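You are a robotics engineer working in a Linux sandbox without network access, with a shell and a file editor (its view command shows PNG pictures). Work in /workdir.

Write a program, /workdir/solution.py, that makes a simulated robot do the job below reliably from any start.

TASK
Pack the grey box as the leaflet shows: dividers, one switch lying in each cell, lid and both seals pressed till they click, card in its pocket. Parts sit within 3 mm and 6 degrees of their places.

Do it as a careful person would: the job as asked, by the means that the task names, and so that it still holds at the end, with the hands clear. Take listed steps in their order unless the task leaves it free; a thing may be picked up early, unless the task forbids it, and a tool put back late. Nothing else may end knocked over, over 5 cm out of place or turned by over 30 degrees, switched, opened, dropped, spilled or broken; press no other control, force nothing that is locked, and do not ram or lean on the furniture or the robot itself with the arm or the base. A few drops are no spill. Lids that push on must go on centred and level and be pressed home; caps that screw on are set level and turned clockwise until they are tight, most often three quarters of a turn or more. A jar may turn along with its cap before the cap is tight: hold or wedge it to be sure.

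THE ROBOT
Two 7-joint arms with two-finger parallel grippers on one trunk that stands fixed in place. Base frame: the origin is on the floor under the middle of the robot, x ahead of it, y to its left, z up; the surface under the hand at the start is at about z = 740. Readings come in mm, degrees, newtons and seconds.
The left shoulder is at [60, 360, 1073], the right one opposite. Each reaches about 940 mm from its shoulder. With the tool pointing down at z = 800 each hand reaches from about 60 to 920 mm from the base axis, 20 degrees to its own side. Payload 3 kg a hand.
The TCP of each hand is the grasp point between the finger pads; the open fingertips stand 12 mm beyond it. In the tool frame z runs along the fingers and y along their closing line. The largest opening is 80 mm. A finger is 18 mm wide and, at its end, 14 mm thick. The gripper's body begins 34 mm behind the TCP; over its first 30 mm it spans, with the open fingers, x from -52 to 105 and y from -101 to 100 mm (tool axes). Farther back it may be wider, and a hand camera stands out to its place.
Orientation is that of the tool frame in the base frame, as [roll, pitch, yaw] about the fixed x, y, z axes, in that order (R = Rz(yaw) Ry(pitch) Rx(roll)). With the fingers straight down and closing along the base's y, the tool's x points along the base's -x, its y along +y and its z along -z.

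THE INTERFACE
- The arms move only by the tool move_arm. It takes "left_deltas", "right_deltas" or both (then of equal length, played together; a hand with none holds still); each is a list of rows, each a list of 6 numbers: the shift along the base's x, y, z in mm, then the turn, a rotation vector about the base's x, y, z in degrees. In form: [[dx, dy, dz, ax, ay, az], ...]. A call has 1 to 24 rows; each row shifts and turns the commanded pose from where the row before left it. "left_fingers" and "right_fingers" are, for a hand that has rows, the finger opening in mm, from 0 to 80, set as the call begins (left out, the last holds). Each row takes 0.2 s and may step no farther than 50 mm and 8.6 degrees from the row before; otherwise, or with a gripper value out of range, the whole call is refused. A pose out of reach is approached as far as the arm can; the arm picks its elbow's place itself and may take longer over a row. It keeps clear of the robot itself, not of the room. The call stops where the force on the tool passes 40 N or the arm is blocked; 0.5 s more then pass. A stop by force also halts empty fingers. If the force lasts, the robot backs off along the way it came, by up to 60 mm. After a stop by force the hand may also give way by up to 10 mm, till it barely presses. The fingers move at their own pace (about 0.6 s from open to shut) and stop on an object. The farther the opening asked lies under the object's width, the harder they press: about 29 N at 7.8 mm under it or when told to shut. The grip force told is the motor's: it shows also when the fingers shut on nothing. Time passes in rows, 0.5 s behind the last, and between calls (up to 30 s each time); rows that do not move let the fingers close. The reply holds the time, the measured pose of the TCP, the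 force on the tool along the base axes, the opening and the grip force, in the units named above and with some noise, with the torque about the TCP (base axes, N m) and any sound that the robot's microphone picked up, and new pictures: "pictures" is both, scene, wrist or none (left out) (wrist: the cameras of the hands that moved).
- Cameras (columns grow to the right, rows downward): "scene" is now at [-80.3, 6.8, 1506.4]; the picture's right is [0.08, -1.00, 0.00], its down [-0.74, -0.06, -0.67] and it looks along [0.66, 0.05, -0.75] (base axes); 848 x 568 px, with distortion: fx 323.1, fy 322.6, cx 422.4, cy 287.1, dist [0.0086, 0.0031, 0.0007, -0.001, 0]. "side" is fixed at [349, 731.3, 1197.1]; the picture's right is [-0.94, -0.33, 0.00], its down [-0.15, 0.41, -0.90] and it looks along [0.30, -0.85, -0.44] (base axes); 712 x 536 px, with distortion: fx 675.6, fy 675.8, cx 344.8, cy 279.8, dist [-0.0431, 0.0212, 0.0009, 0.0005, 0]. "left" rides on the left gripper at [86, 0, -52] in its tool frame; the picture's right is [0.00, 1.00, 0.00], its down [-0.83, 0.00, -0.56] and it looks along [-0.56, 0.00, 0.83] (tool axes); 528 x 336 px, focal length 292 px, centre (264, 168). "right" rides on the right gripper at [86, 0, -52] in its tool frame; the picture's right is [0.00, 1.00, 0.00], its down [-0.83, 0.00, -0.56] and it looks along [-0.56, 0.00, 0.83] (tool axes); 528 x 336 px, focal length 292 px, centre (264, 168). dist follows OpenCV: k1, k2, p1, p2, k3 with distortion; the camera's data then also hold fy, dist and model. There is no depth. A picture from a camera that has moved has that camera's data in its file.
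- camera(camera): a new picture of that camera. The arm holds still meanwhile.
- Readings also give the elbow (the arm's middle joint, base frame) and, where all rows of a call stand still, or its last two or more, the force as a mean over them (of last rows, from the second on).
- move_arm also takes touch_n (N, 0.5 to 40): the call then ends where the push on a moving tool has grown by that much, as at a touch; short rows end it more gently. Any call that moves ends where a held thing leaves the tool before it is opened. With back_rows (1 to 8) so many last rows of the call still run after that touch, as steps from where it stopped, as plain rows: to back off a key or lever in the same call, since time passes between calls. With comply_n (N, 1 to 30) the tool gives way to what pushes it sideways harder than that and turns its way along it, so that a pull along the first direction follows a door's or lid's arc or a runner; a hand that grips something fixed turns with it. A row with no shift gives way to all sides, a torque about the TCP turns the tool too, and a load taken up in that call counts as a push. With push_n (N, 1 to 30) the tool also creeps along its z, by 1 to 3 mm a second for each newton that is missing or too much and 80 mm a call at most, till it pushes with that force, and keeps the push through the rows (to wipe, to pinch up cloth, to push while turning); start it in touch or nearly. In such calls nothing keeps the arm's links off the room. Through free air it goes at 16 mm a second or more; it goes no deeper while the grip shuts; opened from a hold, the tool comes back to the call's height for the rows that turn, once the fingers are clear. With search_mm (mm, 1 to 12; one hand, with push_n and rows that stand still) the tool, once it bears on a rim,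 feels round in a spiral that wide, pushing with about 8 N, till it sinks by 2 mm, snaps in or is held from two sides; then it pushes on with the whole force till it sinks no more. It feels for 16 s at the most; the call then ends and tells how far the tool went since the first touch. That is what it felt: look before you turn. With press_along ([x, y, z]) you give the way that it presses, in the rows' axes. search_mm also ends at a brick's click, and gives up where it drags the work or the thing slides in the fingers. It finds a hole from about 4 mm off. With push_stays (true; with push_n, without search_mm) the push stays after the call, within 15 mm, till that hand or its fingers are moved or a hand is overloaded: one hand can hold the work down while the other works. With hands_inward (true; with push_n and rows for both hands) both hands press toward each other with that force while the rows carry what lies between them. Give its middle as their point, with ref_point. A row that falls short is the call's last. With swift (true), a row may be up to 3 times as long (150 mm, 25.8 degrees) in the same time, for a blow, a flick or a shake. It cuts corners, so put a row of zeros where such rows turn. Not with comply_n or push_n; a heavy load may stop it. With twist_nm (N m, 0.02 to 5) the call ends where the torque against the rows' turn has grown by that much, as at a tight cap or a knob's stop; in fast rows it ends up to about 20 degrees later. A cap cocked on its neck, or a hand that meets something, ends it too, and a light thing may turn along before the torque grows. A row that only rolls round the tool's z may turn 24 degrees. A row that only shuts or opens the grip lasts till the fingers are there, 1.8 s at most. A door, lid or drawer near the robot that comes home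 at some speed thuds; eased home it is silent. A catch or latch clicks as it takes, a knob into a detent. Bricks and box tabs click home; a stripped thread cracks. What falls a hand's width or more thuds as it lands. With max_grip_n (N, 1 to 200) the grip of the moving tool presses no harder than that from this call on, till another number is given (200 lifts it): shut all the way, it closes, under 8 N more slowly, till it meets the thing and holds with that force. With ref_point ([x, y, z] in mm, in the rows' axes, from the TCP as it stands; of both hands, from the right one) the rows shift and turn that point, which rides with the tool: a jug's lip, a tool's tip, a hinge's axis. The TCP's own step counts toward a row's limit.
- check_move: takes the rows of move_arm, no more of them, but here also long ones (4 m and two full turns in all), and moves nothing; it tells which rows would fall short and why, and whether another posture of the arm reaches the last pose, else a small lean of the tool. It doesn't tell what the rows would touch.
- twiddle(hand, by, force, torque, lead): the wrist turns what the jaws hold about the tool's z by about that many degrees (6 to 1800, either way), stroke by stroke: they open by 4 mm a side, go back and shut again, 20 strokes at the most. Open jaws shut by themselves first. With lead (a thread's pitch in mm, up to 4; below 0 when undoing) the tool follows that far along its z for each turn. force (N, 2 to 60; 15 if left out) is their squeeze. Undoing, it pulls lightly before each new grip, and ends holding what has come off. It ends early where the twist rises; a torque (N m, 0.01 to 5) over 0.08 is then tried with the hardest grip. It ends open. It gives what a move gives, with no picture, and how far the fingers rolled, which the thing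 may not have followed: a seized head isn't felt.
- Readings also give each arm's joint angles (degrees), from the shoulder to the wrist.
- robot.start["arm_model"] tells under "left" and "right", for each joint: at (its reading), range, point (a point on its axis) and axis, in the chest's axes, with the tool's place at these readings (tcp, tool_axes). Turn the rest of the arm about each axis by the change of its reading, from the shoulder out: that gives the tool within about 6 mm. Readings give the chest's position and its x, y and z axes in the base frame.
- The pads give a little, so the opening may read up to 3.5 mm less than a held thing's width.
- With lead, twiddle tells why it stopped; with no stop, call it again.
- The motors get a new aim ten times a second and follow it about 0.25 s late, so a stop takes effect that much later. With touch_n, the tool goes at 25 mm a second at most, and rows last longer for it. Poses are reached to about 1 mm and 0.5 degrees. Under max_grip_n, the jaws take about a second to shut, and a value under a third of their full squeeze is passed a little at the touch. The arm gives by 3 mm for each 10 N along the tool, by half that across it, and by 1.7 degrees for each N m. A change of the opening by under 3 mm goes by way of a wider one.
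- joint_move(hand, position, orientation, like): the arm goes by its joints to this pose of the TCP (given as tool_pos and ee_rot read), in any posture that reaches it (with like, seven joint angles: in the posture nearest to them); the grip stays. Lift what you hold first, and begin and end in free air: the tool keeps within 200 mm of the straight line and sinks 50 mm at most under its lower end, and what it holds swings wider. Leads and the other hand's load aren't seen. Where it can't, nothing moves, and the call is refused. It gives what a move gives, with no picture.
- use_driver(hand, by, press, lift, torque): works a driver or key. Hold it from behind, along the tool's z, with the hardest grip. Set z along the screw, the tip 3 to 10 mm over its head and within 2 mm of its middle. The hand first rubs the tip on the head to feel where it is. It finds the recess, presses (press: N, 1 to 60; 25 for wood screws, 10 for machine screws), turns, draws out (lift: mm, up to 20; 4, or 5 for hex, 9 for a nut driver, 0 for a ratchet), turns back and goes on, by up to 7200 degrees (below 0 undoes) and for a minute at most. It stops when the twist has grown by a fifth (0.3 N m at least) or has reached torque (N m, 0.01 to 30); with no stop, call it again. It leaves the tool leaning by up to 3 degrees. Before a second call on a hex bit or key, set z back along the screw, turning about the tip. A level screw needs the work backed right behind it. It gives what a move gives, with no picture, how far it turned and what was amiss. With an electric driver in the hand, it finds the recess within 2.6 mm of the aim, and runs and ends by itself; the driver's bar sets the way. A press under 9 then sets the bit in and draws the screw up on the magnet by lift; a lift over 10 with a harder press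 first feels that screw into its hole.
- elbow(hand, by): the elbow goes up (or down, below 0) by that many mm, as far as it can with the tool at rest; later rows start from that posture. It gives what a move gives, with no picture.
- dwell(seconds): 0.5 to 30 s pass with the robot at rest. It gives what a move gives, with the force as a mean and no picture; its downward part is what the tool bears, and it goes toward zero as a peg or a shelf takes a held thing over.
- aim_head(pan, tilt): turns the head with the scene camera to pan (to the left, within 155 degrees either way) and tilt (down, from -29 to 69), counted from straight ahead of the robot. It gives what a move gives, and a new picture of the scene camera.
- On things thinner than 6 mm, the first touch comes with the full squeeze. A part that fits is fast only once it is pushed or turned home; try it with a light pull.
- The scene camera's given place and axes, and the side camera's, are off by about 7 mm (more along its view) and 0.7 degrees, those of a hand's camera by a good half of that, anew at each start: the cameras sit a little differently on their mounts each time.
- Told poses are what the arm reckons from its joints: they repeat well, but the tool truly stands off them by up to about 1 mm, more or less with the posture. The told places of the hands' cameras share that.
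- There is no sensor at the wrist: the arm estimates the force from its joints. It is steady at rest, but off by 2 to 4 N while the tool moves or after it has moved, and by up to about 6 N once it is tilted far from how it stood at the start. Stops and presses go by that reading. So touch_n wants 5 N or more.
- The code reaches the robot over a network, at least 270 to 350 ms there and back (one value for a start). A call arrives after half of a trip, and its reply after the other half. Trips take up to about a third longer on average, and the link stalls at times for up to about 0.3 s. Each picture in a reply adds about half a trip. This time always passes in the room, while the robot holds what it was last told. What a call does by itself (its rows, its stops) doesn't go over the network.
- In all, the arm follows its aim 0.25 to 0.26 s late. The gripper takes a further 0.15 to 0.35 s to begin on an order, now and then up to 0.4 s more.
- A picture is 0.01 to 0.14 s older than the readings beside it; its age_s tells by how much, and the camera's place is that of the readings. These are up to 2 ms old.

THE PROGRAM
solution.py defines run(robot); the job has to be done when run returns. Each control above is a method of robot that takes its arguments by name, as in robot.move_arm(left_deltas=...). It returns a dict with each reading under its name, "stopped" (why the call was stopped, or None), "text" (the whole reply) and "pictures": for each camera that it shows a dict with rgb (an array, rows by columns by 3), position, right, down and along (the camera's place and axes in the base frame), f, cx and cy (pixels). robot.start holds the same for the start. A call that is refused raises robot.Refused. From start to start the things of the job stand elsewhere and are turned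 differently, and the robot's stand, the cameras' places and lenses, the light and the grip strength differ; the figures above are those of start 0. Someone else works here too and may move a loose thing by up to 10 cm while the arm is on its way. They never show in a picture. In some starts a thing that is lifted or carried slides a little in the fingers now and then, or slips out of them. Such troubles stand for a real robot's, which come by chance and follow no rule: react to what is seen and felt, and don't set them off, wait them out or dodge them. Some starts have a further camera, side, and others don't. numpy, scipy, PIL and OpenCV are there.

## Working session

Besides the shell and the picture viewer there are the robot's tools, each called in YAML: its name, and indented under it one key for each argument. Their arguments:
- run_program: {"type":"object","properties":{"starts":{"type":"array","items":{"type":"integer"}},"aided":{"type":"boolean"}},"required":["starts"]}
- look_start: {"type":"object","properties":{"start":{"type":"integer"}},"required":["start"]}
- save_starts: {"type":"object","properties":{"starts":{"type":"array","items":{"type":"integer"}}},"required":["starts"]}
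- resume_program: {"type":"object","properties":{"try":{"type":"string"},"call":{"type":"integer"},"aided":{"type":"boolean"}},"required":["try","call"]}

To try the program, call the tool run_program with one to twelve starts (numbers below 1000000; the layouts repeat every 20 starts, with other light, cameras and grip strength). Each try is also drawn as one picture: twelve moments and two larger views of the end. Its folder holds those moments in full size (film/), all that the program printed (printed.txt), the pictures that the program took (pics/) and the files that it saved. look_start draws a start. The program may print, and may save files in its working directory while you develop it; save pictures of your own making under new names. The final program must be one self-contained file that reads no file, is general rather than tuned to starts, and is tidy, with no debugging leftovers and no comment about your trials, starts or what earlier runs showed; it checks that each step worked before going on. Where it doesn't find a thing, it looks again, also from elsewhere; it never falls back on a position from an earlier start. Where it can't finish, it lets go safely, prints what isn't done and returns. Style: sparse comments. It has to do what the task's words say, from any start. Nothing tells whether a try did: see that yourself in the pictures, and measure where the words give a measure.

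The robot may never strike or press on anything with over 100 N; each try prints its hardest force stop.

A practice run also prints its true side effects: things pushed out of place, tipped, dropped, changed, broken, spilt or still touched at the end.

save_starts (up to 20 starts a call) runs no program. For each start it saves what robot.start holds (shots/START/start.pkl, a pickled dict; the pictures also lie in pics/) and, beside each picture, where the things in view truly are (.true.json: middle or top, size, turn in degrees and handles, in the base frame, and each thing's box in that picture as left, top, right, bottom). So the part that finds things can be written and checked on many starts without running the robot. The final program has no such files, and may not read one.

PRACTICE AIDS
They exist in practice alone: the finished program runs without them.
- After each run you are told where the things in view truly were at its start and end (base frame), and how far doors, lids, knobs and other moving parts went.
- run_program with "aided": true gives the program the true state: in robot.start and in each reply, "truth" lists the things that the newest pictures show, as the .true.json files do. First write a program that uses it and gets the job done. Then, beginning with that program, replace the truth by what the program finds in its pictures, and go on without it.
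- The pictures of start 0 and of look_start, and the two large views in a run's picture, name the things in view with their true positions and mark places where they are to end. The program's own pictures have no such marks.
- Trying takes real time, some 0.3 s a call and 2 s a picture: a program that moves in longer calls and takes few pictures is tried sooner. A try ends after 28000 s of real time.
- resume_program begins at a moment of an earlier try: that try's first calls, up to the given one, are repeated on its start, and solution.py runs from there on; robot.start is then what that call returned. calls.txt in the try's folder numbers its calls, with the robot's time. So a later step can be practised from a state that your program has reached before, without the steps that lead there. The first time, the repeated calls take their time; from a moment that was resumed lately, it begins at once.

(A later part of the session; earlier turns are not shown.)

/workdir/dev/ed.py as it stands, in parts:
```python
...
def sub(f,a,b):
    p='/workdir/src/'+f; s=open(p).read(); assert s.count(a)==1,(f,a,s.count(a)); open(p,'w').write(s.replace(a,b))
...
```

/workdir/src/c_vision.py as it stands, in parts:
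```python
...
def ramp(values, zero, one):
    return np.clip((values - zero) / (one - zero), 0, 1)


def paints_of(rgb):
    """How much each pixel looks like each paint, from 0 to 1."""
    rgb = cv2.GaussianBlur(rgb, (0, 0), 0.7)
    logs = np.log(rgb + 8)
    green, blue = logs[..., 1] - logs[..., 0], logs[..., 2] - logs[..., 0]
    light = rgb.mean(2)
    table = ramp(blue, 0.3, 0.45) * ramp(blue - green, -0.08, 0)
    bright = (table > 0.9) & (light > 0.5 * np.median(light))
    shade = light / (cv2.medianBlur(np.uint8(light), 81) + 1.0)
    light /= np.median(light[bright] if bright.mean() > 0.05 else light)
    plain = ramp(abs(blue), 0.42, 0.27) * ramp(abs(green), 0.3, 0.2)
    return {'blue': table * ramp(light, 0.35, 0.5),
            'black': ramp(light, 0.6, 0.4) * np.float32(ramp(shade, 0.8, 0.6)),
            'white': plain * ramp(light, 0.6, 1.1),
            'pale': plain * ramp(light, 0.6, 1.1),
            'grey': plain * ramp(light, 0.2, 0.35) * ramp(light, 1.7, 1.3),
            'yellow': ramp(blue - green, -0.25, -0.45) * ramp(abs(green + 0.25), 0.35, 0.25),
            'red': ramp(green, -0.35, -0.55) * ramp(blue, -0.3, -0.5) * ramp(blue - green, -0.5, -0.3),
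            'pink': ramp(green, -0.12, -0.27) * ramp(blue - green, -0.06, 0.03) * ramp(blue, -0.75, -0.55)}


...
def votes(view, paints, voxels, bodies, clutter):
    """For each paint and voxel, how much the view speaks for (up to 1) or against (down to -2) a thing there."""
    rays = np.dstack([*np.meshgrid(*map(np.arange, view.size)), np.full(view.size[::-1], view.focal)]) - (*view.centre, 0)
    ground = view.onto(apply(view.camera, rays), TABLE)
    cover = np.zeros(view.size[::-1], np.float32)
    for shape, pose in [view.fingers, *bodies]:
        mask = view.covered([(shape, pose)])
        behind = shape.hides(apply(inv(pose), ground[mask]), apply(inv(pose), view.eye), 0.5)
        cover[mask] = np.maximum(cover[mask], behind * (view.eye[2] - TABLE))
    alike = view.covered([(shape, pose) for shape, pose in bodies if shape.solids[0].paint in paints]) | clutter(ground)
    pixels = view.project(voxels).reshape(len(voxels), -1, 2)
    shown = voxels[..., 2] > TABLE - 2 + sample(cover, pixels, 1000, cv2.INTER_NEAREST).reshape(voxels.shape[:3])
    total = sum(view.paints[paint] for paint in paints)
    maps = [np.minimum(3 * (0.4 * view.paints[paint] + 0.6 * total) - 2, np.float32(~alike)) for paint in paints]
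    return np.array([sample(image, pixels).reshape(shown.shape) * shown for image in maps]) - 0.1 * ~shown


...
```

```bash
cd /workdir && cat src/f_bench.py src/g_plan.py
```

```text
# ---------------------------------------------------------------- what lies where

MARGINS = {0: 40, 1: 6, 2: 4, 4: 3, 8: 1}
TOUCHING = sum(MARGINS.values())


@cache
def hand_points(opening=0):
    """Points on the gripper's body, the camera and, given their opening, the fingers."""
    underside = list(itertools.product((-7, 7), range(-84, 85, 12), [-34]))
    points = np.vstack([hand_shape(opening).point, underside])
    return points if opening else points[points[:, 2] < -30]


class Bench:
    """The box, the parts and the free table, as the hands' cameras have seen them."""

    CORNER, SIZE = np.array([100, -620]), np.array([1000, 1240])
    UNSEEN, HIDDEN, TAKEN, FREE = range(4)

    def __init__(self, arms):
        self.arms, self.parts = arms, []
        self.box = self.rack = self.measured_by = None
        self.ground = np.float32(np.dstack(np.meshgrid(*map(np.arange, self.SIZE))) + self.CORNER)
        self.sights = np.zeros(self.ground.shape[:2], np.uint8)

    def loose(self, kind):
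        return [part for part in self.parts if part.kind is kind and not part.slot]

    def bodies(self, *but):
        """The shapes and poses of all that is known, but for the given parts or shapes."""
        known = [(part.shape, self.box @ part.place if part.slot else part.pose) for part in self.parts if part not in but]
        return known + [(shape, pose) for shape, pose in ((BOX, self.box), (RACK, self.rack))
                        if pose is not None and shape not in but]

    def shell(self):
        """The box with its dividers and lid as one shape, and all that may hide it."""
        fixed = [part for part in self.parts if part.slot and part.shape in (SHORT, LONG, LID)]
        return joined(BOX, [(part.shape, part.place) for part in fixed]), self.bodies(BOX, *fixed)

    def over_box(self, part):
        return bool(np.all(abs(apply(inv(self.box), part.middle)[:2]) < (105, 70)))

    def other(self, arm):
        return self.arms[arm is self.arms[0]]

    def route(self, arm, goal, height=90):
        """The lowest way to the goal on which the hand and its load keep well above everything."""
        crowding, points = self.crowding(arm.load), hand_points(80)
        if arm.load:
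            points = np.vstack([hand_points(arm.load.width), apply(inv(arm.load.grasp), arm.load.kind.footprint)])
        for level in np.arange(height, max(320, height + 1), 25):
            way = arm.way(goal, level)
            if all(crowding(apply(raised(pose, -10), points)) < 1 for pose in arm.path(*way[:2], 20)):
                break
        return way

    def park(self, arm):
        place = upright(500, 560 * arm.sign, TABLE + 270)
        if norm(step_between(arm.aim, place)) > 5:
            arm.go(*arm.way(place, 260))
            if abs(arm.joints[2]) > 35:
                arm.unwind()

    def use(self, arm):
        self.park(self.other(arm))
        if abs(arm.joints[2]) > 70 and not arm.load:
            self.park(arm)

    def overlook(self, arm, x, y, height=300, heading=0.0):
        """A picture from above that has the given point of the table near its middle."""
        self.use(arm)
        pose = shift(x, y, TABLE + height - 52) @ turn(z=heading * arm.sign) @ shift(86 - 0.55 * height) @ DOWN
        crowding = self.crowding(arm.load)
        for _ in range(40):
            if arm.strain(pose) + crowding(apply(pose, hand_points(80))) < 8:
                break
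            out = (pose[:3, 3] - arm.shoulder)[:2]
            pose = shift(*unit(out) * 15 * np.sign(400 - norm(out))) @ pose
        return arm.look(*self.route(arm, pose, height - 52), fingers=None if arm.load else 80)

    def circle(self, x, y):
        """Three pictures of a place from different sides."""
        arm = self.arms[int(y < 0)]
        return [self.overlook(arm, x, y, 190, heading) for heading in (0, -75, -150)]

    def spot(self, view, shape, near, radius, blinds):
        """The fits of all upright things of this shape that the view shows, best first."""
        found = []
        spread = (shape.radius / 20 + 1,) * 2 + (shape.radius / 25, 0.5, 0.5, 4)
        for score, pose in search(view, shape, np.eye(4), near, radius, blinds):
            if score > 0.35:
                ways = (pose, pose @ turn(z=180)) if shape.solids[0] is BOX.solids[0] else (pose,)
                fit = max((Fit([view], shape, way, spread, blinds) for way in ways), key=lambda f: f.evidence)
                found.append((fit.support + score / 2, fit))
        return [fit for merit, fit in sorted(found, key=lambda entry: -entry[0]) if merit > 1.08]

    def find_box(self, arm):
        for x, y in ((610, -50), (520, -50), (720, -50), (600, 150), (600, -250)):
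            view = self.overlook(arm, x, y, 380)
            fits = self.spot(view, self.shell()[0], (x, y), 300, [(arm.load.shape, arm.load.pose)] if arm.load else [])
            if fits:
                self.box = shift(*view.onto(fits[0].pose[:3, 3], TABLE)) @ turn(z=yaw_of(fits[0].pose))
                return
        raise Trouble('the box was not found')

    def measure_box(self, arm):
        """A picture of the whole box. Each arm has to measure for itself, since the two differ by a little."""
        for _ in range(2):
            view = self.overlook(arm, *self.box[:2, 3], 190)
            if self.track_box([view]):
                self.measured_by = arm
                return view
            self.find_box(arm)
        raise Trouble('the box could not be measured')

    def calibrate(self, arm):
        self.use(arm)
        views, fits = [], []
        for heading, height in ((0, 120), (-75, 140), (-150, 130), (-110, 120), (-35, 140), (40, 130)):
            pose = upright(*self.box[:2, 3], TABLE + height, heading * arm.sign)
            while arm.strain(pose) > 9 and pose[0, 3] > 400:
                pose = shift(-10, 5 * arm.sign) @ pose
            views.append(arm.look(*arm.way(pose, 120), fingers=80))
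            rough = Fit(views[-1:], BOX, self.box, (9, 9, 7, 0.4, 0.4, 1.5))
            fits.append(Fit(views[-1:], BOX, rough.pose, (3, 3, 3, 0.5, 0.5, 0.5)))
            note('calib', fits[-1].support, six_of(fits[-1].pose), fit=fits[-1])  # dev
            if fits[-1].support < 0.65:
                views, fits = [], []
                self.find_box(arm)
            if len(fits) == 3:
                self.box, self.measured_by = calibrate(arm, views, fits), arm
                note('mount', six_of(inv(MOUNT) @ arm.mount), six_of(self.box))  # dev
                return views
        raise Trouble('the box could not be measured')

    def survey(self):
        self.find_box(self.arms[1])
        views = []
        for arm in self.arms[::-1]:
            views += self.calibrate(arm)
            x, y = self.box[:2, 3] + (0, 20 + 160 * arm.sign)
            views += [self.overlook(arm, x + ahead, y) for ahead in (110, -30, -170)]
        self.find_rack(views)
        for view in views:
            for kind in (BOX_LID, DOOR_SWITCH, PUSH_SEAL):
                self.discover(view, kind)
        for view in views:
            self.chart(view)

    def discover(self, view, kind):
        """Adds the upright parts of this kind that the view shows and that are not yet known."""
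        for fit in self.spot(view, kind.shape, *view.field, self.bodies()):
            part = Part(kind, fit.pose)
            if all(norm(part.middle - other.middle) > kind.shape.radius for other in self.loose(kind)):
                note('found', kind.name, fit.support, six_of(fit.pose), fit=fit)  # dev
                self.parts.append(part)

    def find_rack(self, views):
        """The dividers stand in a row behind the card."""
        fits = []
        for view in views:
            for near in view.blobs('pink', TABLE + 30):
                for _, pose in search(view, CARD, shift(z=3), near, 25)[:1]:
                    fits += [Fit([view], FULL_RACK, raised(pose, -3) @ turn(z=yaw), (4, 4, 1, 0.5, 0.5, 4), self.bodies())
                             for yaw in (0, 180)]
        best = max(fits, key=lambda fit: fit.evidence, default=None)
        note('rack', [(round(f.support, 2), f.count) for f in fits])  # dev
        if best and best.support > 0.6:
            self.rack = shift(*best.pose[:2, 3], TABLE) @ turn(z=yaw_of(best.pose))
            kinds = {kind.shape: kind for kind in (KANBAN, SHORT_DIVIDER, LONG_DIVIDER)}
            self.parts += [Part(kinds[shape], self.rack @ shift(0, behind, 3)) for shape, behind in RACK_ROWS]

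    def seek(self, kind, last=None):
        """Finds one more part of this kind. Looks about its last pose first and then all over the table."""
        count = len(self.loose(kind))
        near = apply(self.box if last is None else last, kind.shape.middle)[:2]
        places = self.box[:2, 3] + np.array(list(itertools.product((-160, 20), (-300, -100, 100, 300))))
        for place in [near, *places[np.argsort(norm(places - near))]]:
            views = self.circle(*place)
            if norm(place - self.box[:2, 3]) < 130 and not self.track_box(views) and kind is not BOX_LID:
                self.measure_box(views[0].arm)
            if kind.racked and self.rack is None:
                self.find_rack(views)
            merit, fit = 1, last is not None and Fit(views, kind.shape, last, (4, 4, 2, 3, 3, 5), self.bodies())
            if not fit or fit.support < 0.74 or fit.count < 80:
                merit, fit = locate(views, kind.shape, place, 110 + kind.shape.radius, self.bodies(), self.cluttered)
            if merit > 0.8 and len(self.loose(kind)) == count:
                note('located', kind.name, merit, fit.support, six_of(fit.pose), fit=fit)  # dev
                self.parts.append(Part(kind, kind.tidied(fit.pose, self.box)))
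            for view in views:
                if len(self.loose(kind)) == count:
                    self.discover(view, kind)
            for part in self.loose(kind)[count:]:
                around = norm(self.ground - part.middle[:2]) < kind.shape.radius + 30
                self.sights[around & (self.sights == self.TAKEN)] = self.UNSEEN
                for view in views:
                    self.chart(view)
                return part
        raise Trouble(f'a {kind.name} is missing')

    def chart(self, view):
        """Notes where the view shows bare table, the yellow tape included."""
        pixels = view.project(np.insert(self.ground, 2, TABLE, axis=2))
        shown = ~view.covered([view.fingers])
        shown, known, blue, yellow = (sample(np.uint8(mask & shown), pixels, how=cv2.INTER_NEAREST) for mask in (
            shown, view.covered(self.bodies()), view.paints['blue'] > 0.5, view.paints['yellow'] > 0.5))
        tape = yellow & ~known & cv2.morphologyEx(blue | known, cv2.MORPH_CLOSE, np.ones((25, 25)))
        free = cv2.morphologyEx(blue | tape, cv2.MORPH_CLOSE, np.ones((9, 9)))
        sights = np.select([free > 0, known > 0, shown > 0], [self.FREE, self.HIDDEN, self.TAKEN], self.UNSEEN)
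        self.sights = np.maximum(self.sights, np.uint8(sights))

    def cells(self, points):
        column, row = np.moveaxis(np.int32(np.clip(points[..., :2] - self.CORNER + 0.5, 0, self.SIZE - 1)), -1, 0)
        return row, column

    def patches(self, *sights):
        """Where the table looks so, leaving out specks."""
        return cv2.morphologyEx(np.uint8(np.isin(self.sights, sights)), cv2.MORPH_OPEN, np.ones((13, 13))) > 0

    def cluttered(self, points):
        return self.patches(self.TAKEN)[self.cells(points)]

    def surroundings(self, clutter):
        """The heights of all that is not known or free: a sloping leaflet at the back, clutter, and a kerb in front."""
        free = self.patches(self.FREE)
        if not free.any():
            return np.zeros_like(self.sights)
        x, middle = self.ground[..., 0], abs(self.ground[:, 0, 1] - self.box[1, 3]) < 150
        edge, foot = np.median(x[0, free[middle].argmax(1)]), np.max(x * free, axis=1)
        foot = np.maximum(foot, np.median(foot[middle]) - 50)[:, None]
        things = np.where(x < edge + 10, 3, clutter) * (self.patches(self.UNSEEN, self.TAKEN) & (x < foot - 2))
        return np.uint8(np.maximum(np.clip(1.75 * (x - foot), 0, 255), things))

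    def heights(self, but=None, clutter=45):
        heights = self.surroundings(clutter)
        solids = [apply(pose, solid.corners) for shape, pose in self.bodies(but) for solid in shape.solids]
        for corners in sorted(solids, key=lambda c: c[:, 2].max()):
            fill(heights, corners[:, :2] - self.CORNER, corners[:, 2].max() - TABLE)
        return heights

    def crowding(self, but=None):
        """Gives a function that adds up a cost for each of the margins round things that some points break.

        Clutter of unknown height is kept away from, but counts as touched only low down.
        """
        likely, sure = self.heights(but), self.heights(but, clutter=10)
        layers = np.dstack([cv2.dilate(likely, cv2.getStructuringElement(cv2.MORPH_ELLIPSE, (2 * margin + 1,) * 2))
                            if margin else sure for margin in MARGINS])

        def cost(points):
            depths = np.max(layers[self.cells(points)] + (TABLE - points[:, 2:]), axis=0)
            return ramp(depths, -1.5, 0) @ list(MARGINS.values()) + max(depths[0], 0)

        return cost

    def clearings(self, part):
        """Points near the box where there may be room to set the part down."""
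        room = cv2.distanceTransform(np.uint8(self.heights(part) == 0), cv2.DIST_L2, 5)
        points = self.ground[::25, ::25][room[::25, ::25] > part.kind.footprint[:, 1].max() + 18]
        return points[np.argsort(norm(points - self.box[:2, 3] + (80, 0)))[:80]]

    def track(self, views, part):
        """Measures a part anew; tells whether it is still about where it was. A packed part may be hidden."""
        pose = self.box @ part.place if part.slot else part.pose
        fit = Fit(views, part.shape, pose, (4, 4, 0.6, 0.3, 0.3, 3), self.bodies(part))
        note('track', part.kind.name, fit.support, fit.count, fit.x, fit=fit)  # dev
        part.pose = fit.pose if fit.support > 0.62 else pose
        return fit.support > 0.62 or bool(part.slot) and fit.count < 40

    def track_box(self, views, play=3.0):
        shell, blinds = self.shell()
        fit = Fit(views, shell, self.box, (play, play, 0.7, 0.15, 0.15, play / 3), blinds)
        note('box', play, fit.support, fit.count, fit.x, fit=fit)  # dev
        if fit.support > 0.6:
            self.box = levelled(fit.pose, (0, 0, 40))
        if views[0].arm is not self.measured_by:
            self.measured_by = None
        return fit.support > 0.6


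# ---------------------------------------------------------------- choosing a hand, a hold and a way

# goal is where the part is brought: a place in the box, or else a pose. hold is the other hand's in a handover.
Move = namedtuple('Move', 'cost how goal hold', defaults=[None])
Plan = namedtuple('Plan', 'cost arm hold move', defaults=[None])
AWKWARD, DETOUR, HANDOVER, SHUFFLE = 12, 2, 15, 45


def cheapest(options):
    return sorted((option for option in options if option.cost < np.inf), key=lambda option: option.cost)


def gap_between(first, second):
    """How near two hands come to each other as they reach for the same part and leave it."""
    gaps = []
    for a, b in ((first, second), (second, first)):
        swept = np.vstack([hand_points(b.width + b.room) - (0, 0, back) for back in (0, 15, 45)])
        gaps.append(hand_shape(a.width).clearance(apply(inv(a.grasp) @ b.grasp, swept)).min())
    return min(gaps)


class Planner:
    """Weighs the ways to bring a part to a slot: straight, by way of the table, or by way of the other hand."""

    def __init__(self, bench, part, slot, crowding):
        self.bench, self.part, self.kind, self.slot, self.crowding = bench, part, part.kind, slot, crowding
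        self.known_stops = {}

    def effort(self, arm, tool, opening=0):
        cost = arm.strain(tool) + (180 - tilt_of(tool)) / 12
        crowding = self.crowding(apply(tool, hand_points(opening))) if cost < np.inf else 0
        return cost + crowding if crowding < TOUCHING + 3 else np.inf

    def taking(self, arm, hold, pose):
        return hold.cost + self.effort(arm, pose @ hold.tip @ hold.grasp, hold.width + hold.room)

    def takings(self, holds):
        return cheapest(Plan(self.taking(arm, hold, self.part.pose) + 2 * self.part.tried.count(id(hold)), arm, hold)
                        for hold in holds for arm in self.bench.arms)

    def packings(self, arm, hold):
        return cheapest(Move(self.effort(arm, self.bench.box @ place @ hold.grasp), 'pack', place)
                        for place in self.slot.places)

    @cached_property
    def stopovers(self):
        """Upright poses on the table, each with the cost of packing the part from there."""
        lasts = [plan for arm in self.bench.arms for plan in cheapest(
            Plan(move.cost + hold.cost, arm, hold, move) for hold in self.kind.grasps for move in self.packings(arm, hold))[:2]]
        stops = []
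        for (x, y), yaw in itertools.product(self.bench.clearings(self.part), range(0, 360, 30)):
            pose = shift(x, y, TABLE) @ turn(z=yaw + yaw_of(self.bench.box))
            cost = min((last.move.cost + self.taking(last.arm, last.hold, pose) for last in lasts), default=np.inf)
            cost += self.crowding(apply(raised(pose, 2), self.kind.footprint)) + norm((x, y) - self.part.middle[:2]) / 300
            stops.append(Move(cost + DETOUR, 'set down', pose))
        return [stop for stop in cheapest(stops) if stop.cost < 40]

    def stops(self, arm, hold):
        key = arm, hold.grasp.tobytes()
        if key not in self.known_stops:
            best = []
            for stop in self.stopovers if self.kind.stands and tilt_of(hold.grasp) > 128 else ():
                if best and stop.cost + 1 > best[0].cost:
                    break
                effort = self.effort(arm, stop.goal @ hold.grasp, hold.width + 10)
                best = cheapest(best + [stop._replace(cost=stop.cost + effort)])[:1]
            self.known_stops[key] = best
        return self.known_stops[key]

    def meeting(self, arm, hold, second):
        """The cost and the pose at which both hands reach the part, each from its own side."""
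        mine, theirs = hold.grasp[:3, 2], second.grasp[:3, 2]
        way = np.eye(4)
        way[:3, :3] = Rotation.align_vectors([(0, 0, -1), (0, -arm.sign, 0)], [
            unit(mine + theirs - 0.1 * hold.grasp[:3, 0]), unit(mine - theirs)])[0].as_matrix()
        poses = [shift(x, 0, TABLE + 160) @ turn(z=yaw) @ way @ shift(*-self.part.shape.middle)
                 for x in (500, 580) for yaw in (0, 20, -20, 40, -40, 60, -60)]
        costs = [self.effort(arm, pose @ hold.grasp) + self.effort(self.bench.other(arm), pose @ second.grasp) for pose in poses]
        return min(costs), poses[np.argmin(costs)]

    def handovers(self, arm, hold):
        taker, moves = self.bench.other(arm), []
        for second in self.kind.holds:
            if tilt_of(second.grasp) < 128 or second.room < 10 or hold.grasp[:3, 2] @ second.grasp[:3, 2] > 0.3:
                continue
            gap = gap_between(hold, second)
            if gap > 3:
                cost, pose = self.meeting(arm, hold, second)
                cost += HANDOVER + second.cost + 10 * ramp(gap, 12, 3)
                ends = self.packings(taker, second) if self.kind.fits(second.grasp) else self.stops(taker, second)
                moves += [Move(cost + end.cost, 'hand over', pose, second) for end in ends[:1]]
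        return moves

    def shuffles(self, arm, hold):
        """Ways to lay the part, tilted as it is, where there is more room."""
        part = self.part
        centred = shift(*-part.middle[:2], -apply(part.pose, part.shape.corners)[:, 2].min()) @ part.pose
        poses = [shift(x, y, TABLE) @ turn(z=yaw) @ centred for x, y in self.bench.clearings(part) for yaw in range(0, 360, 45)]
        return [Move(SHUFFLE + self.effort(arm, raised(pose, 4) @ hold.grasp, 80)
                     + 2 * self.crowding(apply(raised(pose, 2), part.shape.point)), 'set down', pose) for pose in poses]

    def moves(self, arm, hold, may_pack):
        """What a hand can do with the part in this hold, cheapest first."""
        moves = self.packings(arm, hold) if may_pack and self.kind.fits(hold.grasp) else []
        yield from (move for move in moves if move.cost < AWKWARD)
        moves = [move for move in moves if move.cost >= AWKWARD] + self.stops(arm, hold) + self.shuffles(arm, hold)
        yield from cheapest(moves + (self.handovers(arm, hold) if may_pack else []))[:12]

    @cached_property
    def direct(self):
        return cheapest(plan._replace(cost=plan.cost + move.cost, move=move) for plan in self.takings(self.kind.grasps)
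                        for move in self.packings(plan.arm, plan.hold)[:1])

    def plans(self):
        """Ways to take the part, cheapest first, each with the move that would follow."""
        yield from (plan for plan in self.direct[:6] if plan.cost < AWKWARD)
        plans = [plan for plan in self.direct if plan.cost >= AWKWARD]
        for rank, plan in enumerate(self.takings(self.kind.holds)[:40]):
            moves = (self.stops(plan.arm, plan.hold) + (self.shuffles(plan.arm, plan.hold) if rank < 2 else [])
                     + (self.handovers(plan.arm, plan.hold) if rank < 12 and tilt_of(self.part.pose) > 20 else []))
            plans += [plan._replace(cost=plan.cost + move.cost, move=move) for move in cheapest(moves)[:1]]
        yield from cheapest(plans)[:20]
```

```bash
cd /workdir && cat src/h_task.py; cat dev/loc.py dev/off.py dev/logger.py dev/ed.py
```

```text
# ---------------------------------------------------------------- the job

class Packer:
    def __init__(self, robot):
        self.arms = [Arm(robot, 'left'), Arm(robot, 'right')]
        self.bench = Bench(self.arms)
        self.part = self.slot = None
        self.audited = False

    def todo(self):
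        return [slot for slot in LEAFLET if not any(part.slot is slot for part in self.bench.parts)]

    def work(self):
        self.bench.survey()
        tries, trouble = Counter(), Trouble('a part does not stay in its place')
        while self.todo():
            kind = self.todo()[0].kind
            tries[len(self.todo())] += 1
            if max(tries.values()) > 24:
                raise trouble
            if not self.bench.loose(kind):
                self.bench.seek(kind)
            try:
                if self.part:
                    self.recover()
                elif kind is BOX_LID and not self.audited:
                    self.audit()
                else:
                    self.advance()
            except Trouble as latest:
                trouble = latest
                note('TROUBLE', trouble)  # dev

    def choose(self):
        """The planner for the easiest of the parts that are due, once all of their kind are shared out to slots."""
        bench, due = self.bench, self.todo()[0]
        parts = bench.loose(due.kind)
        crowdings = [bench.crowding(part) for part in parts]
        planners = np.array([[Planner(bench, part, slot, crowding) for part, crowding in zip(parts, crowdings)]
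                             for slot in self.todo()[:len(parts)] if slot.kind is due.kind])
        costs = np.array([[min([plan.cost for plan in p.direct] + [AWKWARD + 5]) for p in row] for row in planners])
        costs = costs * [[1 + 0.2 * (row[0].slot.step == due.step)] for row in planners]
        pairs = [pair for pair in zip(*linear_sum_assignment(costs)) if planners[pair].slot.step == due.step]
        strays = [p for p in planners.flat if bench.over_box(p.part) and p.slot.step == due.step]
        return min(strays, key=lambda p: norm(p.part.middle - (bench.box @ p.slot.places[0])[:3, 3]),
                   default=planners[min(pairs, key=lambda pair: costs[pair])])

    def advance(self):
        """Packs one part of the leaflet's present step, or brings it into a better place."""
        planner = self.choose()
        part, self.part, self.slot, self.audited = planner.part, planner.part, planner.slot, False
        for plan in planner.plans():
            note('PLAN', part.kind.name, plan.move.how, plan.cost, plan.arm.side, six_of(part.pose)[[0, 1, 5]], six_of(plan.move.goal)[[0, 1, 5]], 'hold', plan.hold.width, yaw_of(plan.hold.grasp @ DOWN).round(), norm(lean_of(part.pose @ plan.hold.grasp)).round())  # dev
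            self.bench.use(plan.arm)
            start, end = part.pose @ plan.hold.grasp, self.goal_of(plan.move) @ plan.hold.grasp
            if plan.arm.reaches(start @ shift(z=-70), start, raised(start, 60), raised(end, 60), end):
                if self.bench.measured_by is not plan.arm and not self.bench.over_box(part):
                    self.bench.measure_box(plan.arm)
                self.pick(plan.arm, part, plan.hold)
                self.bring(part)
                self.part = None
                return
        raise Trouble(f'a {part.kind.name} is out of reach')

    def goal_of(self, move):
        return self.bench.box @ move.goal if move.how == 'pack' else move.goal

    def bring(self, part, may_pack=True):
        """Goes on with a held part, as it now sits in the fingers, until the hands are empty."""
        for _ in range(6):
            arm = next((arm for arm in self.arms if arm.load), None)
            if not arm:
                return
            self.bench.use(arm)
            planner = Planner(self.bench, part, self.slot, self.bench.crowding(part))
            move = next((move for move in planner.moves(arm, Hold(part.grasp, part.width), may_pack)
                         if arm.reaches(*arm.way(self.goal_of(move) @ part.grasp, 90))), None)
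            if not move:
                break
            note('MOVE', move.how, move.cost, arm.side, six_of(move.goal))  # dev
            {'pack': self.pack, 'set down': self.set_down, 'hand over': self.hand_over}[move.how](arm, part, move)
        raise Trouble(f'no way was found for a {part.kind.name}')

    def recover(self):
        self.bring(self.part, may_pack=False)
        part, self.part = self.part, None
        self.find_again(part)

    def find_again(self, part):
        self.bench.parts.remove(part)
        found = self.bench.seek(part.kind, part.pose)
        found.tried, found.corrections = part.tried, part.corrections
        self.admit(found)

    def admit(self, part):
        """Counts a part as packed if it lies well within the tolerance of a free place."""
        part.slot = None
        for slot in self.todo():
            for place in slot.places if slot.kind is part.kind and not part.kind.presses else ():
                off = step_between(*(pose @ shift(*part.shape.middle) for pose in (self.bench.box @ place, part.pose)))
                if norm(off) < 15: note('ADMIT', part.kind.name, six_of(inv(self.bench.box @ place) @ part.pose))  # dev
                if max(norm(off[:3] / (3, 3, 4)), norm(off[3:] / 6)) < min(0.75 + 0.1 * part.corrections, 1):
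                    part.slot, part.place = slot, place
                    return
        part.corrections += self.bench.over_box(part)

    def audit(self):
        """A last look at the switches before the lid hides them."""
        bench = self.bench
        views = bench.circle(*bench.box[:2, 3])
        if not bench.track_box(views):
            bench.measure_box(views[0].arm)
            return
        self.audited = True
        for part in [part for part in bench.parts if part.slot and part.kind is DOOR_SWITCH]:
            self.check(views, part)

    def pick(self, arm, part, hold):
        bench = self.bench
        lookout = part.pose @ hold.grasp @ shift(z=-70)
        if hold.width <= 3:
            lookout = min((upright(*part.middle + (0, 0, 85), arm.twist(lookout)[0] + aside) for aside in (70, -70)), key=arm.strain)
        view = arm.look(*bench.route(arm, raised(lookout, max(0, TABLE + 90 - lookout[2, 3]))), fingers=80)
        if bench.over_box(part):
            bench.track_box([view], 1.5)
        if not bench.track([view], part):
            raise Trouble(f'a {part.kind.name} is not where it was')
        bench.chart(view)
        part.tried.append(id(hold))
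        self.seize(arm, part, hold)
        part.tried.clear()
        arm.go(raised(arm.aim, 40 if bench.over_box(part) else 20), pace=7)

    def seize(self, arm, part, hold):
        tool = part.pose @ hold.tip @ hold.grasp
        arm.go(tool @ shift(z=-70), tool @ shift(z=-45), fingers=hold.width + hold.room, rest=2)
        if not (arm.feel(tool @ shift(z=-15)) or arm.feel(tool)) or norm(step_between(tool, arm.pose)[:3]) < 2.5:
            if part.kind.racked and hold.width > 3:
                arm.feel(tool @ shift(z=6), force=5, pace=2)
            opening = arm.grip(0, 8 if part.kind is KANBAN and hold.width > 3 else 200)
            note('   grip', opening, arm.force)  # dev
            if max(hold.width - 2.5, hold.width / 4) < opening < hold.width + 1.5:
                part.grasp, part.width, arm.load = inv(part.pose @ hold.tip) @ arm.pose, hold.width, part
                return
            arm.grip(max(opening + 4, hold.width + hold.room))
        arm.go(arm.aim @ shift(z=-70), pace=20)
        raise Trouble(f'the fingers missed a {part.kind.name}')

    def measure(self, view, part):
        """Finds how a part sits in the fingers, between which it may have slid or swung."""
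        def fitted(pitch, spread):
            pads = view.tool @ shift(z=6)
            return Fit([view], part.shape, pads @ turn(y=pitch) @ shift(z=-6) @ inv(part.grasp), spread, frame=pads)

        fit = fitted(0, (1, 0.5, 0.3, 0.3, 1, 0.3))
        note('held', part.kind.name, fit.support, fit.count, fit.x, view.opening, fit=fit)  # dev
        if part.width > 3:
            spread = (0.5 if part.kind is PUSH_SEAL else 2, 0.5, 3, 0.3, 8, 0.3)
            wide = max((fitted(pitch, spread) for pitch in (0, 15, -15, 30, -30)), key=lambda f: f.evidence)
            note('  wide', wide.support, wide.count, six_of(inv(fit.pose) @ wide.pose))  # dev
            if wide.support > fit.support + 0.15 and wide.evidence > fit.evidence:
                fit = wide
        part.pose, part.grasp = fit.pose, inv(fit.pose) @ view.tool

    def carry(self, arm, part, pose):
        view = arm.look(*self.bench.route(arm, pose @ part.grasp), pace=30)
        self.measure(view, part)
        return view

    def lower(self, arm, part, goal, stages):
        for aside, height in stages:
            if arm.feel(raised(goal @ shift(x=aside) @ part.grasp, height)):
                break

    def set_down(self, arm, part, move):
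        self.carry(arm, part, raised(move.goal, 55))
        self.lower(arm, part, move.goal, ((0, 25), (0, 10), (0, -1.5)))
        if part.kind.racked and tilt_of(move.goal) < 1:
            arm.press(12)
        arm.release()
        arm.go(arm.aim @ shift(z=-45), pace=15)

    def hand_over(self, arm, part, move):
        self.carry(arm, part, move.goal)
        taker = self.bench.other(arm)
        taker.go(*taker.way(part.pose @ move.hold.grasp @ shift(z=-150), 200))
        self.seize(taker, part, move.hold)
        arm.release()
        arm.go(arm.aim @ shift(z=-150), pace=25)
        self.bench.measure_box(taker)

    def insert(self, arm, part, goal):
        """Lowers a part into its seat; tells whether it got there."""
        def gap():
            return (arm.pose - goal @ part.grasp)[2, 3]

        self.lower(arm, part, goal, part.kind.stages)
        note('   gap', gap())  # dev
        if part.kind in (SHORT_DIVIDER, LONG_DIVIDER) and gap() < 14:
            arm.press(12)
        if part.kind in (BOX_LID, KANBAN) and 2 < gap() < 14:
            arm.press(7)
        if gap() < (7 if part.kind is PUSH_SEAL else 3):
            return True
        arm.go(raised(arm.aim, part.kind.stages[0][1] - gap()), pace=8)
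        return False

    def snap(self, arm, goal):
        """Presses on a seal with the shut fingers, since they would meet the lid first if they held it."""
        top = goal[:3, 3] + (0, 0, SEAL.corners[:, 2].max())
        arm.go(shift(*top - arm.aim[:3, 3] + (0, 0, 9)) @ arm.aim @ shift(z=-12), fingers=0, rest=3)
        if not arm.click(PUSH_SEAL.presses):
            arm.go(raised(arm.aim, 35), pace=15)
            raise Trouble('a seal did not click')

    def pack(self, arm, part, move):
        bench, kind, place = self.bench, part.kind, move.goal
        seat = place @ shift(y=0.2) @ rocked(10, -2.4, 0) if kind is DOOR_SWITCH else place
        for offset in ((0, 0), (0, 0), (0.9, 0.4), (-0.9, -0.4), (0.9, -0.4), (-0.9, 0.4)):
            view = self.carry(arm, part, shift(-110 * (kind is BOX_LID), 0, kind.stages[0][1]) @ bench.box @ seat)
            if not kind.fits(part.grasp):
                return
            arm.clicked = False
            if bench.track_box([view], 0.8):
                if kind is BOX_LID:
                    arm.go(raised(bench.box @ seat @ part.grasp, kind.stages[0][1]), pace=30)
                if self.insert(arm, part, bench.box @ seat @ shift(*offset)):
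                    break
            if kind is not BOX_LID:
                bench.measure_box(arm)
        else:
            bench.measured_by = None
            raise Trouble(f'a {kind.name} does not go in')
        if kind is BOX_LID and not arm.click(kind.presses):
            raise Trouble('the lid did not click')
        arm.release(3.2 if kind is DOOR_SWITCH else 8)
        arm.go(arm.aim @ shift(z=-16), pace=8)
        if kind is PUSH_SEAL:
            self.snap(arm, bench.box @ place)
        part.slot, part.place, self.part = self.slot, place, None
        arm.go(raised(arm.aim, 30), pace=15)
        view = bench.measure_box(arm)
        note('DONE', kind.name)  # dev
        if not kind.presses:
            self.check([view], part)

    def check(self, views, part):
        if self.bench.track(views, part):
            self.admit(part)
        else:
            self.find_again(part)

    def finish(self):
        with suppress(Trouble):
            self.bring(self.part, may_pack=False)
        for arm in self.arms:
            with suppress(Trouble):
                if arm.load:
                    arm.feel(raised(arm.aim, arm.table - arm.aim[2, 3]))
                    arm.release()
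                self.bench.park(arm)


def run(robot):
    packer = Packer(robot)
    try:
        packer.work()
    except (Trouble, robot.Refused) as trouble:
        steps = dict.fromkeys(slot.step for slot in packer.todo())
        print(f'Stopped: {trouble}. Not done: {", ".join(steps)}.')
    packer.finish()
# loc.py run:call:KIND ...  re-runs locate on the three views that end at call
from off import *
import off
ims=[]
for a in sys.argv[1:]:
    d,c,K=a.split(':'); c=int(c); kind=globals()[K]; LOG,FITS,arms,V,idx=loadrun(d); P=state(d,c-1); b=P.bench
    calls=[i for i in idx if i<=c][-3:]; views=[V[i] for i in calls]
    for v in views: v.arm.mount=[x for x in P.arms if x.side==v.arm.side][0].mount
    place=np.mean([v.field[0][:2] for v in views],0)
    n=off.note; off.note=lambda *a,**k:None
    if norm(place-b.box[:2,3])<130: b.track_box(views)
    off.note=n
    t=time.time(); m,f=locate(views,kind.shape,place,110+kind.shape.radius,b.bodies(),b.cluttered)
    T=[t_ for t_ in LOG[c][2].get('truth',[]) if kind.name in t_['name'].replace('switch cover','')]
    if f:
        mid=apply(f.pose,kind.shape.middle); tr=min(T,key=lambda x:norm(mid-x['centre']),default=None)
        print(a,round(time.time()-t,1),'s',mid.round(),round(tilt_of(f.pose)),round(yaw_of(f.pose)),tr and (tr['centre'],tr['tilt'],tr['yaw']))
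        for v in views:
            u=np.int32(np.clip(v.project(mid),(80,60),(448,276))); ims.append(draw(v,[(kind.shape,f.pose)],2,(u[0]-80,u[1]-60,u[0]+80,u[1]+60)))
if ims: mont(ims,'/workdir/pics/a.png',3 if len(ims)<7 else 6)
import sys,glob,pickle,json,time; sys.path.insert(0,'/workdir/dev')
for f in sorted(glob.glob('/workdir/src/*.py')): exec(compile(open(f).read(),f,'exec'))
from mont import mont
np.set_printoptions(precision=2,suppress=True,linewidth=200)
def truth(s): return json.load(open(f'/workdir/shots/{s%20}/pics/000_scene.true.json'))['things']
def tpose(s,name):
    return [shift(*t['centre'][:2],t['foot_top_z'][0])@turn(z=t['yaw'])@shift(0,6*('grey' in name)) for t in truth(s) if name in t['name']]
class R: pass
def loadrun(d):
    LOG,FITS=pickle.load(open(f'/workdir/runs/{d}/log.pkl','rb'))
    r=R(); r.start=LOG[0][2]; arms={s:Arm(r,s) for s in('left','right')}; views={}
    class Lazy(dict):
        def __missing__(self,i):
            o=LOG[i][2]; s=[k for k in o['pictures'] if k in arms][0]; p=o['pictures'][s]; arms[s].read(o)
            rgb=cv2.imdecode(p['rgb'],1); v=View(arms[s],{**p,'rgb':rgb}); v.rgb=rgb; v.call=i; self[i]=v; return v
    idx=[i for i,(n,k,o) in enumerate(LOG) if i and o['pictures']]
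    return LOG,FITS,arms,Lazy(),idx
def draw(v,objs,k=1,crop=None,txt=''):
    im=cv2.resize(v.rgb[:,:,::-1],None,fx=k,fy=k,interpolation=cv2.INTER_CUBIC)
    for sh,T in objs:
        idx=sh.edges_from(apply(inv(T),v.eye));P=apply(T,sh.point[idx])
        for u in (v.project(P)+.5)*k-.5:
            if abs(u).max()<5000: cv2.circle(im,(int(round(u[0]*4)),int(round(u[1]*4))),2,(0,255,0),-1,cv2.LINE_AA,2)
    if crop: im=im[crop[1]*k:crop[3]*k,crop[0]*k:crop[2]*k].copy()
    cv2.putText(im,f'{v.call} {txt}',(3,12),0,0.45,(255,0,255),1)
    return im
def note(*a,fit=None): print(*[f'{x:.2f}' if isinstance(x,float) else x for x in a])
class End(BaseException): pass
class Replay:
    class Refused(Exception): pass
    def __init__(s,d,upto=10**9):
        s.LOG=pickle.load(open(f'/workdir/runs/{d}/log.pkl','rb'))[0]; s.i=0; s.upto=min(upto,len(s.LOG)-1); s.start=s.dec(0); global RP; RP=s; s.views={}
    def dec(s,i):
        o=dict(s.LOG[i][2]); o['pictures']={k:{**p,'rgb':cv2.imdecode(p['rgb'],1)} for k,p in o['pictures'].items()}; return o
    def __getattr__(s,name):
        def call(**kw):
            if s.i<s.upto and name=='check_move' and s.LOG[s.i+1][0]!=name: return {}
            s.i+=1
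            while s.i<=s.upto and s.LOG[s.i][0]=='check_move'!=name: s.i+=1
            if s.i>s.upto or s.LOG[s.i][0]!=name: raise End()
            return s.dec(s.i)
        return call
RP=None
_vinit=View.__init__
def _vi(self,arm,picture):
    _vinit(self,arm,picture); self.rgb=picture['rgb']
    if RP: self.call=RP.i; RP.views[RP.i]=self
View.__init__=_vi
def replay(d,upto=10**9,quiet=True):
    global note
    n=note
    if quiet: note=lambda *a,**k:None
    r=Replay(d,upto); P=Packer(r)
    try: P.work()
    except End: pass
    except Exception as e: print('replay ended',repr(e))
    note=n
    return P,r.views
def state(d,call=None):
    S,free=pickle.load(open(f'/workdir/runs/{d}/states.pkl','rb'))
    if call is None: call=min(k for k in S if len(S[k].get('loose',S[k].get('parts'))))
    exec(open('/workdir/dev/restore.py').read(),globals())
    return restore(Packer(Replay(d)),d,call)
def hmap(b):
    h=b.heights(); return cv2.applyColorMap(np.uint8(np.clip(h.T[::-1,::-1]*3.,0,255)),cv2.COLORMAP_JET)


# ---- development only
import pickle, time, traceback
np.set_printoptions(precision=2, suppress=True, linewidth=220)
LOG = []; FITS = []; NOTES = []
def note(*a, fit=None):
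    NOTES.append(f'{len(LOG) - 1} ' + ' '.join(f'{x:.2f}' if isinstance(x, (float, np.floating)) else str(x) for x in a))
    if fit is not None:
        name = [k for k, v in globals().items() if v is fit.shape] or ['BOX'] * (a[0] == 'box')
        for view, _ in fit.sights: FITS.append((view.call, name[0] if name else None, fit.pose, view.arm.mount, NOTES[-1]))
_vinit = View.__init__
def _vi(self, arm, picture):
    _vinit(self, arm, picture); self.call = len(LOG) - 1
View.__init__ = _vi
STATES = {}; _P = []
_pinit = Packer.__init__
def _pi(self, robot): _pinit(self, robot); _P.append(self)
Packer.__init__ = _pi
def _name(x): return [k for k, v in globals().items() if v is x and k.isupper()][0]
def _index(L, x): return next((i for i, y in enumerate(L) if y is x), None)
def _snapshot():
    if _P:
        P = _P[0]; b = P.bench
        STATES[len(LOG) - 1] = dict(box=b.box, rack=b.rack, arms=[(a.mount, a.table, a.aim) for a in P.arms], loads=[_index(b.parts, a.load) for a in P.arms], part=_index(b.parts, P.part), slot=_index(LEAFLET, P.slot),
            parts=[(_name(p.kind), _index(LEAFLET, p.slot), {k: v for k, v in vars(p).items() if k not in ('kind', 'shape', 'slot', 'tried')}) for p in b.parts])
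class Logged:
    def __init__(self, robot):
        self._r = robot; self.start = robot.start; self.Refused = robot.Refused
        self._keep('start', {}, robot.start)
    def _keep(self, name, kw, out):
        o = dict(out)
        o['pictures'] = {k: {**v, 'rgb': cv2.imencode('.png', v['rgb'])[1]} for k, v in (out.get('pictures') or {}).items()}
        LOG.append((name, kw, o))
        extra = {k: v for k, v in out.items() if (k not in self.start or k == 'heard') and k != 'truth' and 'mean force' not in k and 'joints allow' not in k and 'stopped in' not in k and 'so far' not in k}
        if name != 'check_move' and (extra or out.get('stopped')): note('   !!', (out.get('stopped') or '').replace('the force on the tool changed by as much as was asked; the commanded pose now lies on the row\'s line, as far along as the tool got', 'touch'), extra or '')
    def __getattr__(self, name):
        def call(**kw):
            _snapshot()
            out = getattr(self._r, name)(**kw); self._keep(name, kw, out); return out
        return call
class _Enough(BaseException): pass
_run = _full_run = run
def run(robot):
    t = time.process_time()
    try:
        _run(Logged(robot))
    except _Enough:
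        pass
    except Exception:
        print(traceback.format_exc()[-700:])
    finally:
        _snapshot(); pickle.dump((STATES, _P and cv2.imencode('.png', _P[0].bench.sights)[1]), open('states.pkl', 'wb'))
        pickle.dump((LOG, FITS), open('log.pkl', 'wb')); open('notes.txt', 'w').write('\n'.join(NOTES) + '\n')
        print('; '.join(n[:60] for n in NOTES if 'TROUBLE' in n).replace('TROUBLE ', '')[:500])
        print('cpu %.0f s, calls %d' % (time.process_time() - t, len(LOG)))
import re
def sub(f,a,b):
    p='/workdir/src/'+f; s=open(p).read(); assert s.count(a)==1,(f,a,s.count(a)); open(p,'w').write(s.replace(a,b))
def redef(f,name,text):
    """replace a def/class (any indent) by text"""
    p='/workdir/src/'+f; L=open(p).read().split('\n')
    I=[i for i,l in enumerate(L) if re.match(r'\s*(def|class) '+name+r'\b',l)]; assert len(I)==1,(name,I)
    i=I[0]; ind=len(L[i])-len(L[i].lstrip()); j=i+1
    while j<len(L) and (not L[j].strip() or len(L[j])-len(L[j].lstrip())>ind): j+=1
    while not L[j-1].strip(): j-=1
    new=text.strip('\n').split('\n') if text.strip() else []
    if not new:
        while not L[i-1].strip(): i-=1
    open(p,'w').write('\n'.join(L[:i]+new+L[j:]))
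```

View /workdir/pics/a.png

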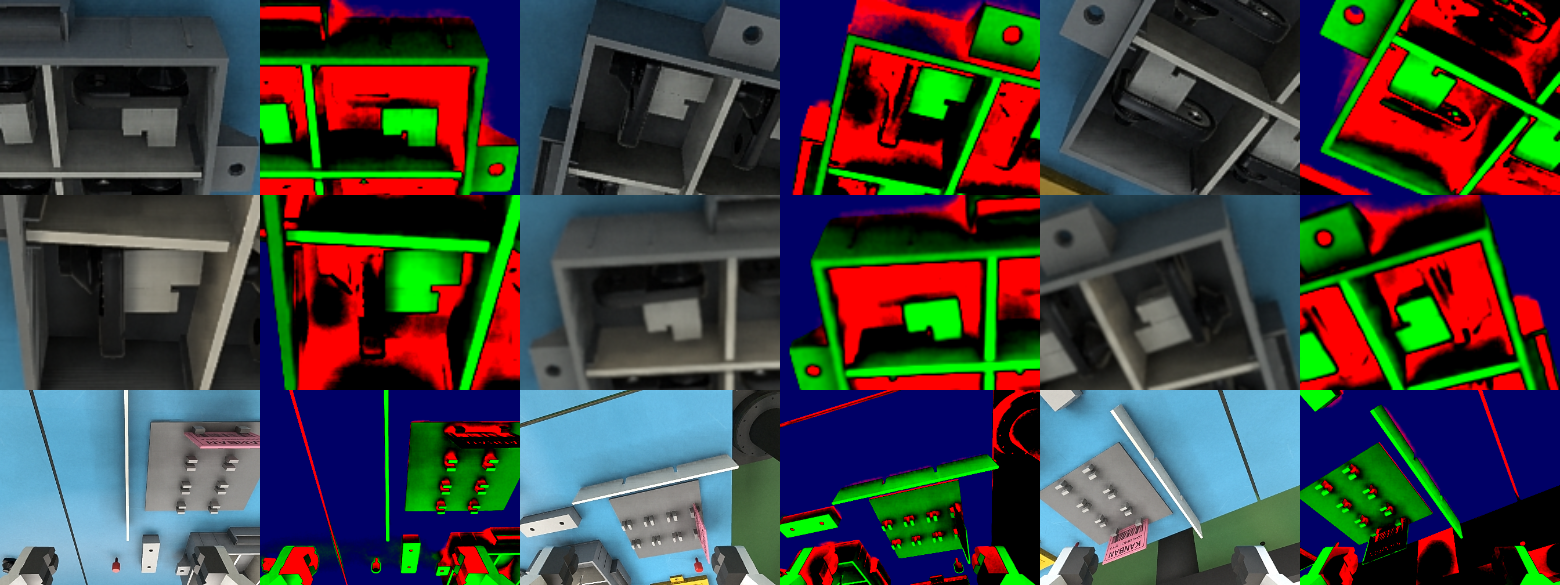

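```bash
cd /workdir/dev && python3 - <<'E'
from ed import *
sub('c_vision.py',"""    total = sum(view.paints[paint] for paint in paints)
""","""    shaded = 0.9 * view.paints['grey'] * (paints[-1] in ('white', 'pale'))
    total = np.minimum(shaded + sum(view.paints[paint] for paint in paints), 1)
""")
sub('c_vision.py',"np.float32(ramp(shade, 0.8, 0.6)),","np.float32(0.7 + 0.3 * ramp(shade, 0.8, 0.5)),")
E
python3 loc.py 031_start11:191:DOOR_SWITCH 031_start13:360:DOOR_SWITCH 031_start9:305:DOOR_SWITCH 031_start17:130:LONG_DIVIDER 026_start16:378:PUSH_SEAL 031_start13:162:DOOR_SWITCH 031_start13:559:KANBAN; cat surveys.py; nproc
```

```text
locate [(1.19, 0.84, 345), (1.19, 0.84, 345), (1.18, 0.84, 345), (1.09, 0.84, 345)]
031_start11:191:DOOR_SWITCH 4.3 s [530. 120. 754.] 2 -91 ([530.0, 120.0, 755.0], 0, -90.0)
locate [(1.05, 0.69, 387), (1.04, 0.69, 387), (1.02, 0.66, 368), (0.95, 0.69, 386)]
031_start13:360:DOOR_SWITCH 4.3 s [678. -10. 756.] 2 -82 ([679.0, -10.0, 755.0], 0, -82.0)
locate [(1.16, 0.8, 376), (1.15, 0.81, 376), (1.15, 0.8, 376), (1.15, 0.8, 383)]
031_start9:305:DOOR_SWITCH 4.5 s [687.  21. 755.] 2 -90 ([687.0, 19.0, 755.0], 0, -90.0)
locate [(1.28, 1.0, 1345), (1.28, 1.0, 1345), (1.19, 0.91, 1396), (1.19, 0.91, 1396)]
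031_start17:130:LONG_DIVIDER 9.6 s [ 497. -245.  756.] 1 0 ([498.0, -245.0, 756.0], 0, 180.0)
locate [(1.16, 0.89, 157), (1.16, 0.89, 155), (1.16, 0.89, 157), (1.15, 0.88, 157)]
026_start16:378:PUSH_SEAL 3.1 s [ 590. -177.  746.] 92 47 ([590.0, -177.0, 747.0], 90, -132.0)
locate [(1.26, 0.9, 538), (1.25, 0.9, 538), (1.17, 0.9, 538), (1.16, 0.9, 538)]
031_start13:162:DOOR_SWITCH 4.3 s [735. 220. 752.] 1 67 ([736.0, 221.0, 751.0], 0, 66.0)
locate [(1.42, 0.98, 1116), (1.42, 0.98, 1116), (1.42, 0.98, 1116), (1.42, 0.98, 1116)]
031_start13:559:KANBAN 5.6 s [ 602. -174.  741.] 90 5 ([602.0, -174.0, 741.0], 90, -175.0)
# cache survey states of all layouts -> /tmp/sv/N.pkl
from off import *
import os
RUNS={0:'022_start0',**{i:f'023_start{i}' for i in range(1,9)},**{i:f'026_start{i}' for i in (9,13,15,16)},**{i:f'030_start{i}' for i in (10,11,12,14,17,18,19)}}
def surveyed(s,fresh=False):
    import off
    f=f'/tmp/sv/{s}.pkl'; os.makedirs('/tmp/sv',exist_ok=True); P=Packer(Replay(RUNS[s])); b=P.bench
    kinds=[SHORT_DIVIDER,LONG_DIVIDER,DOOR_SWITCH,BOX_LID,PUSH_SEAL,KANBAN]
    if fresh or not os.path.exists(f):
        n=off.note; off.note=lambda *a,**k:None; b.survey(); off.note=n
        pickle.dump((b.box,b.rack,b.sights,[(kinds.index(p.kind),p.pose) for p in b.parts],[(a.mount,a.table) for a in P.arms]),open(f,'wb'))
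    b.box,b.rack,b.sights,parts,arms=pickle.load(open(f,'rb')); b.parts=[Part(kinds[k],p) for k,p in parts]
    for a,t in zip(P.arms,arms): a.mount,a.table=t
    return P
def simulate(P):
    b=P.bench; out=[]
    for _ in range(30):
        if not P.todo(): break
        pl=P.choose(); q=next(pl.plans(),None); p=pl.part
        if q is None: out.append(f'STUCK {p.kind.name} {six_of(p.pose)[[0,1,5]]}'); break
        out.append(f'{p.kind.name[:2]}{q.arm.side[0].upper()}{"*" if q.move.how!="pack" else ""}{q.cost:.0f}')
        if q.move.how=='pack':
            p.slot,p.place=pl.slot,q.move.goal
        else: p.pose=q.move.goal
    return ' '.join(out)
if __name__=='__main__':
    for s in map(int,sys.argv[1:]): print(s,simulate(surveyed(s)),flush=True)
2
```

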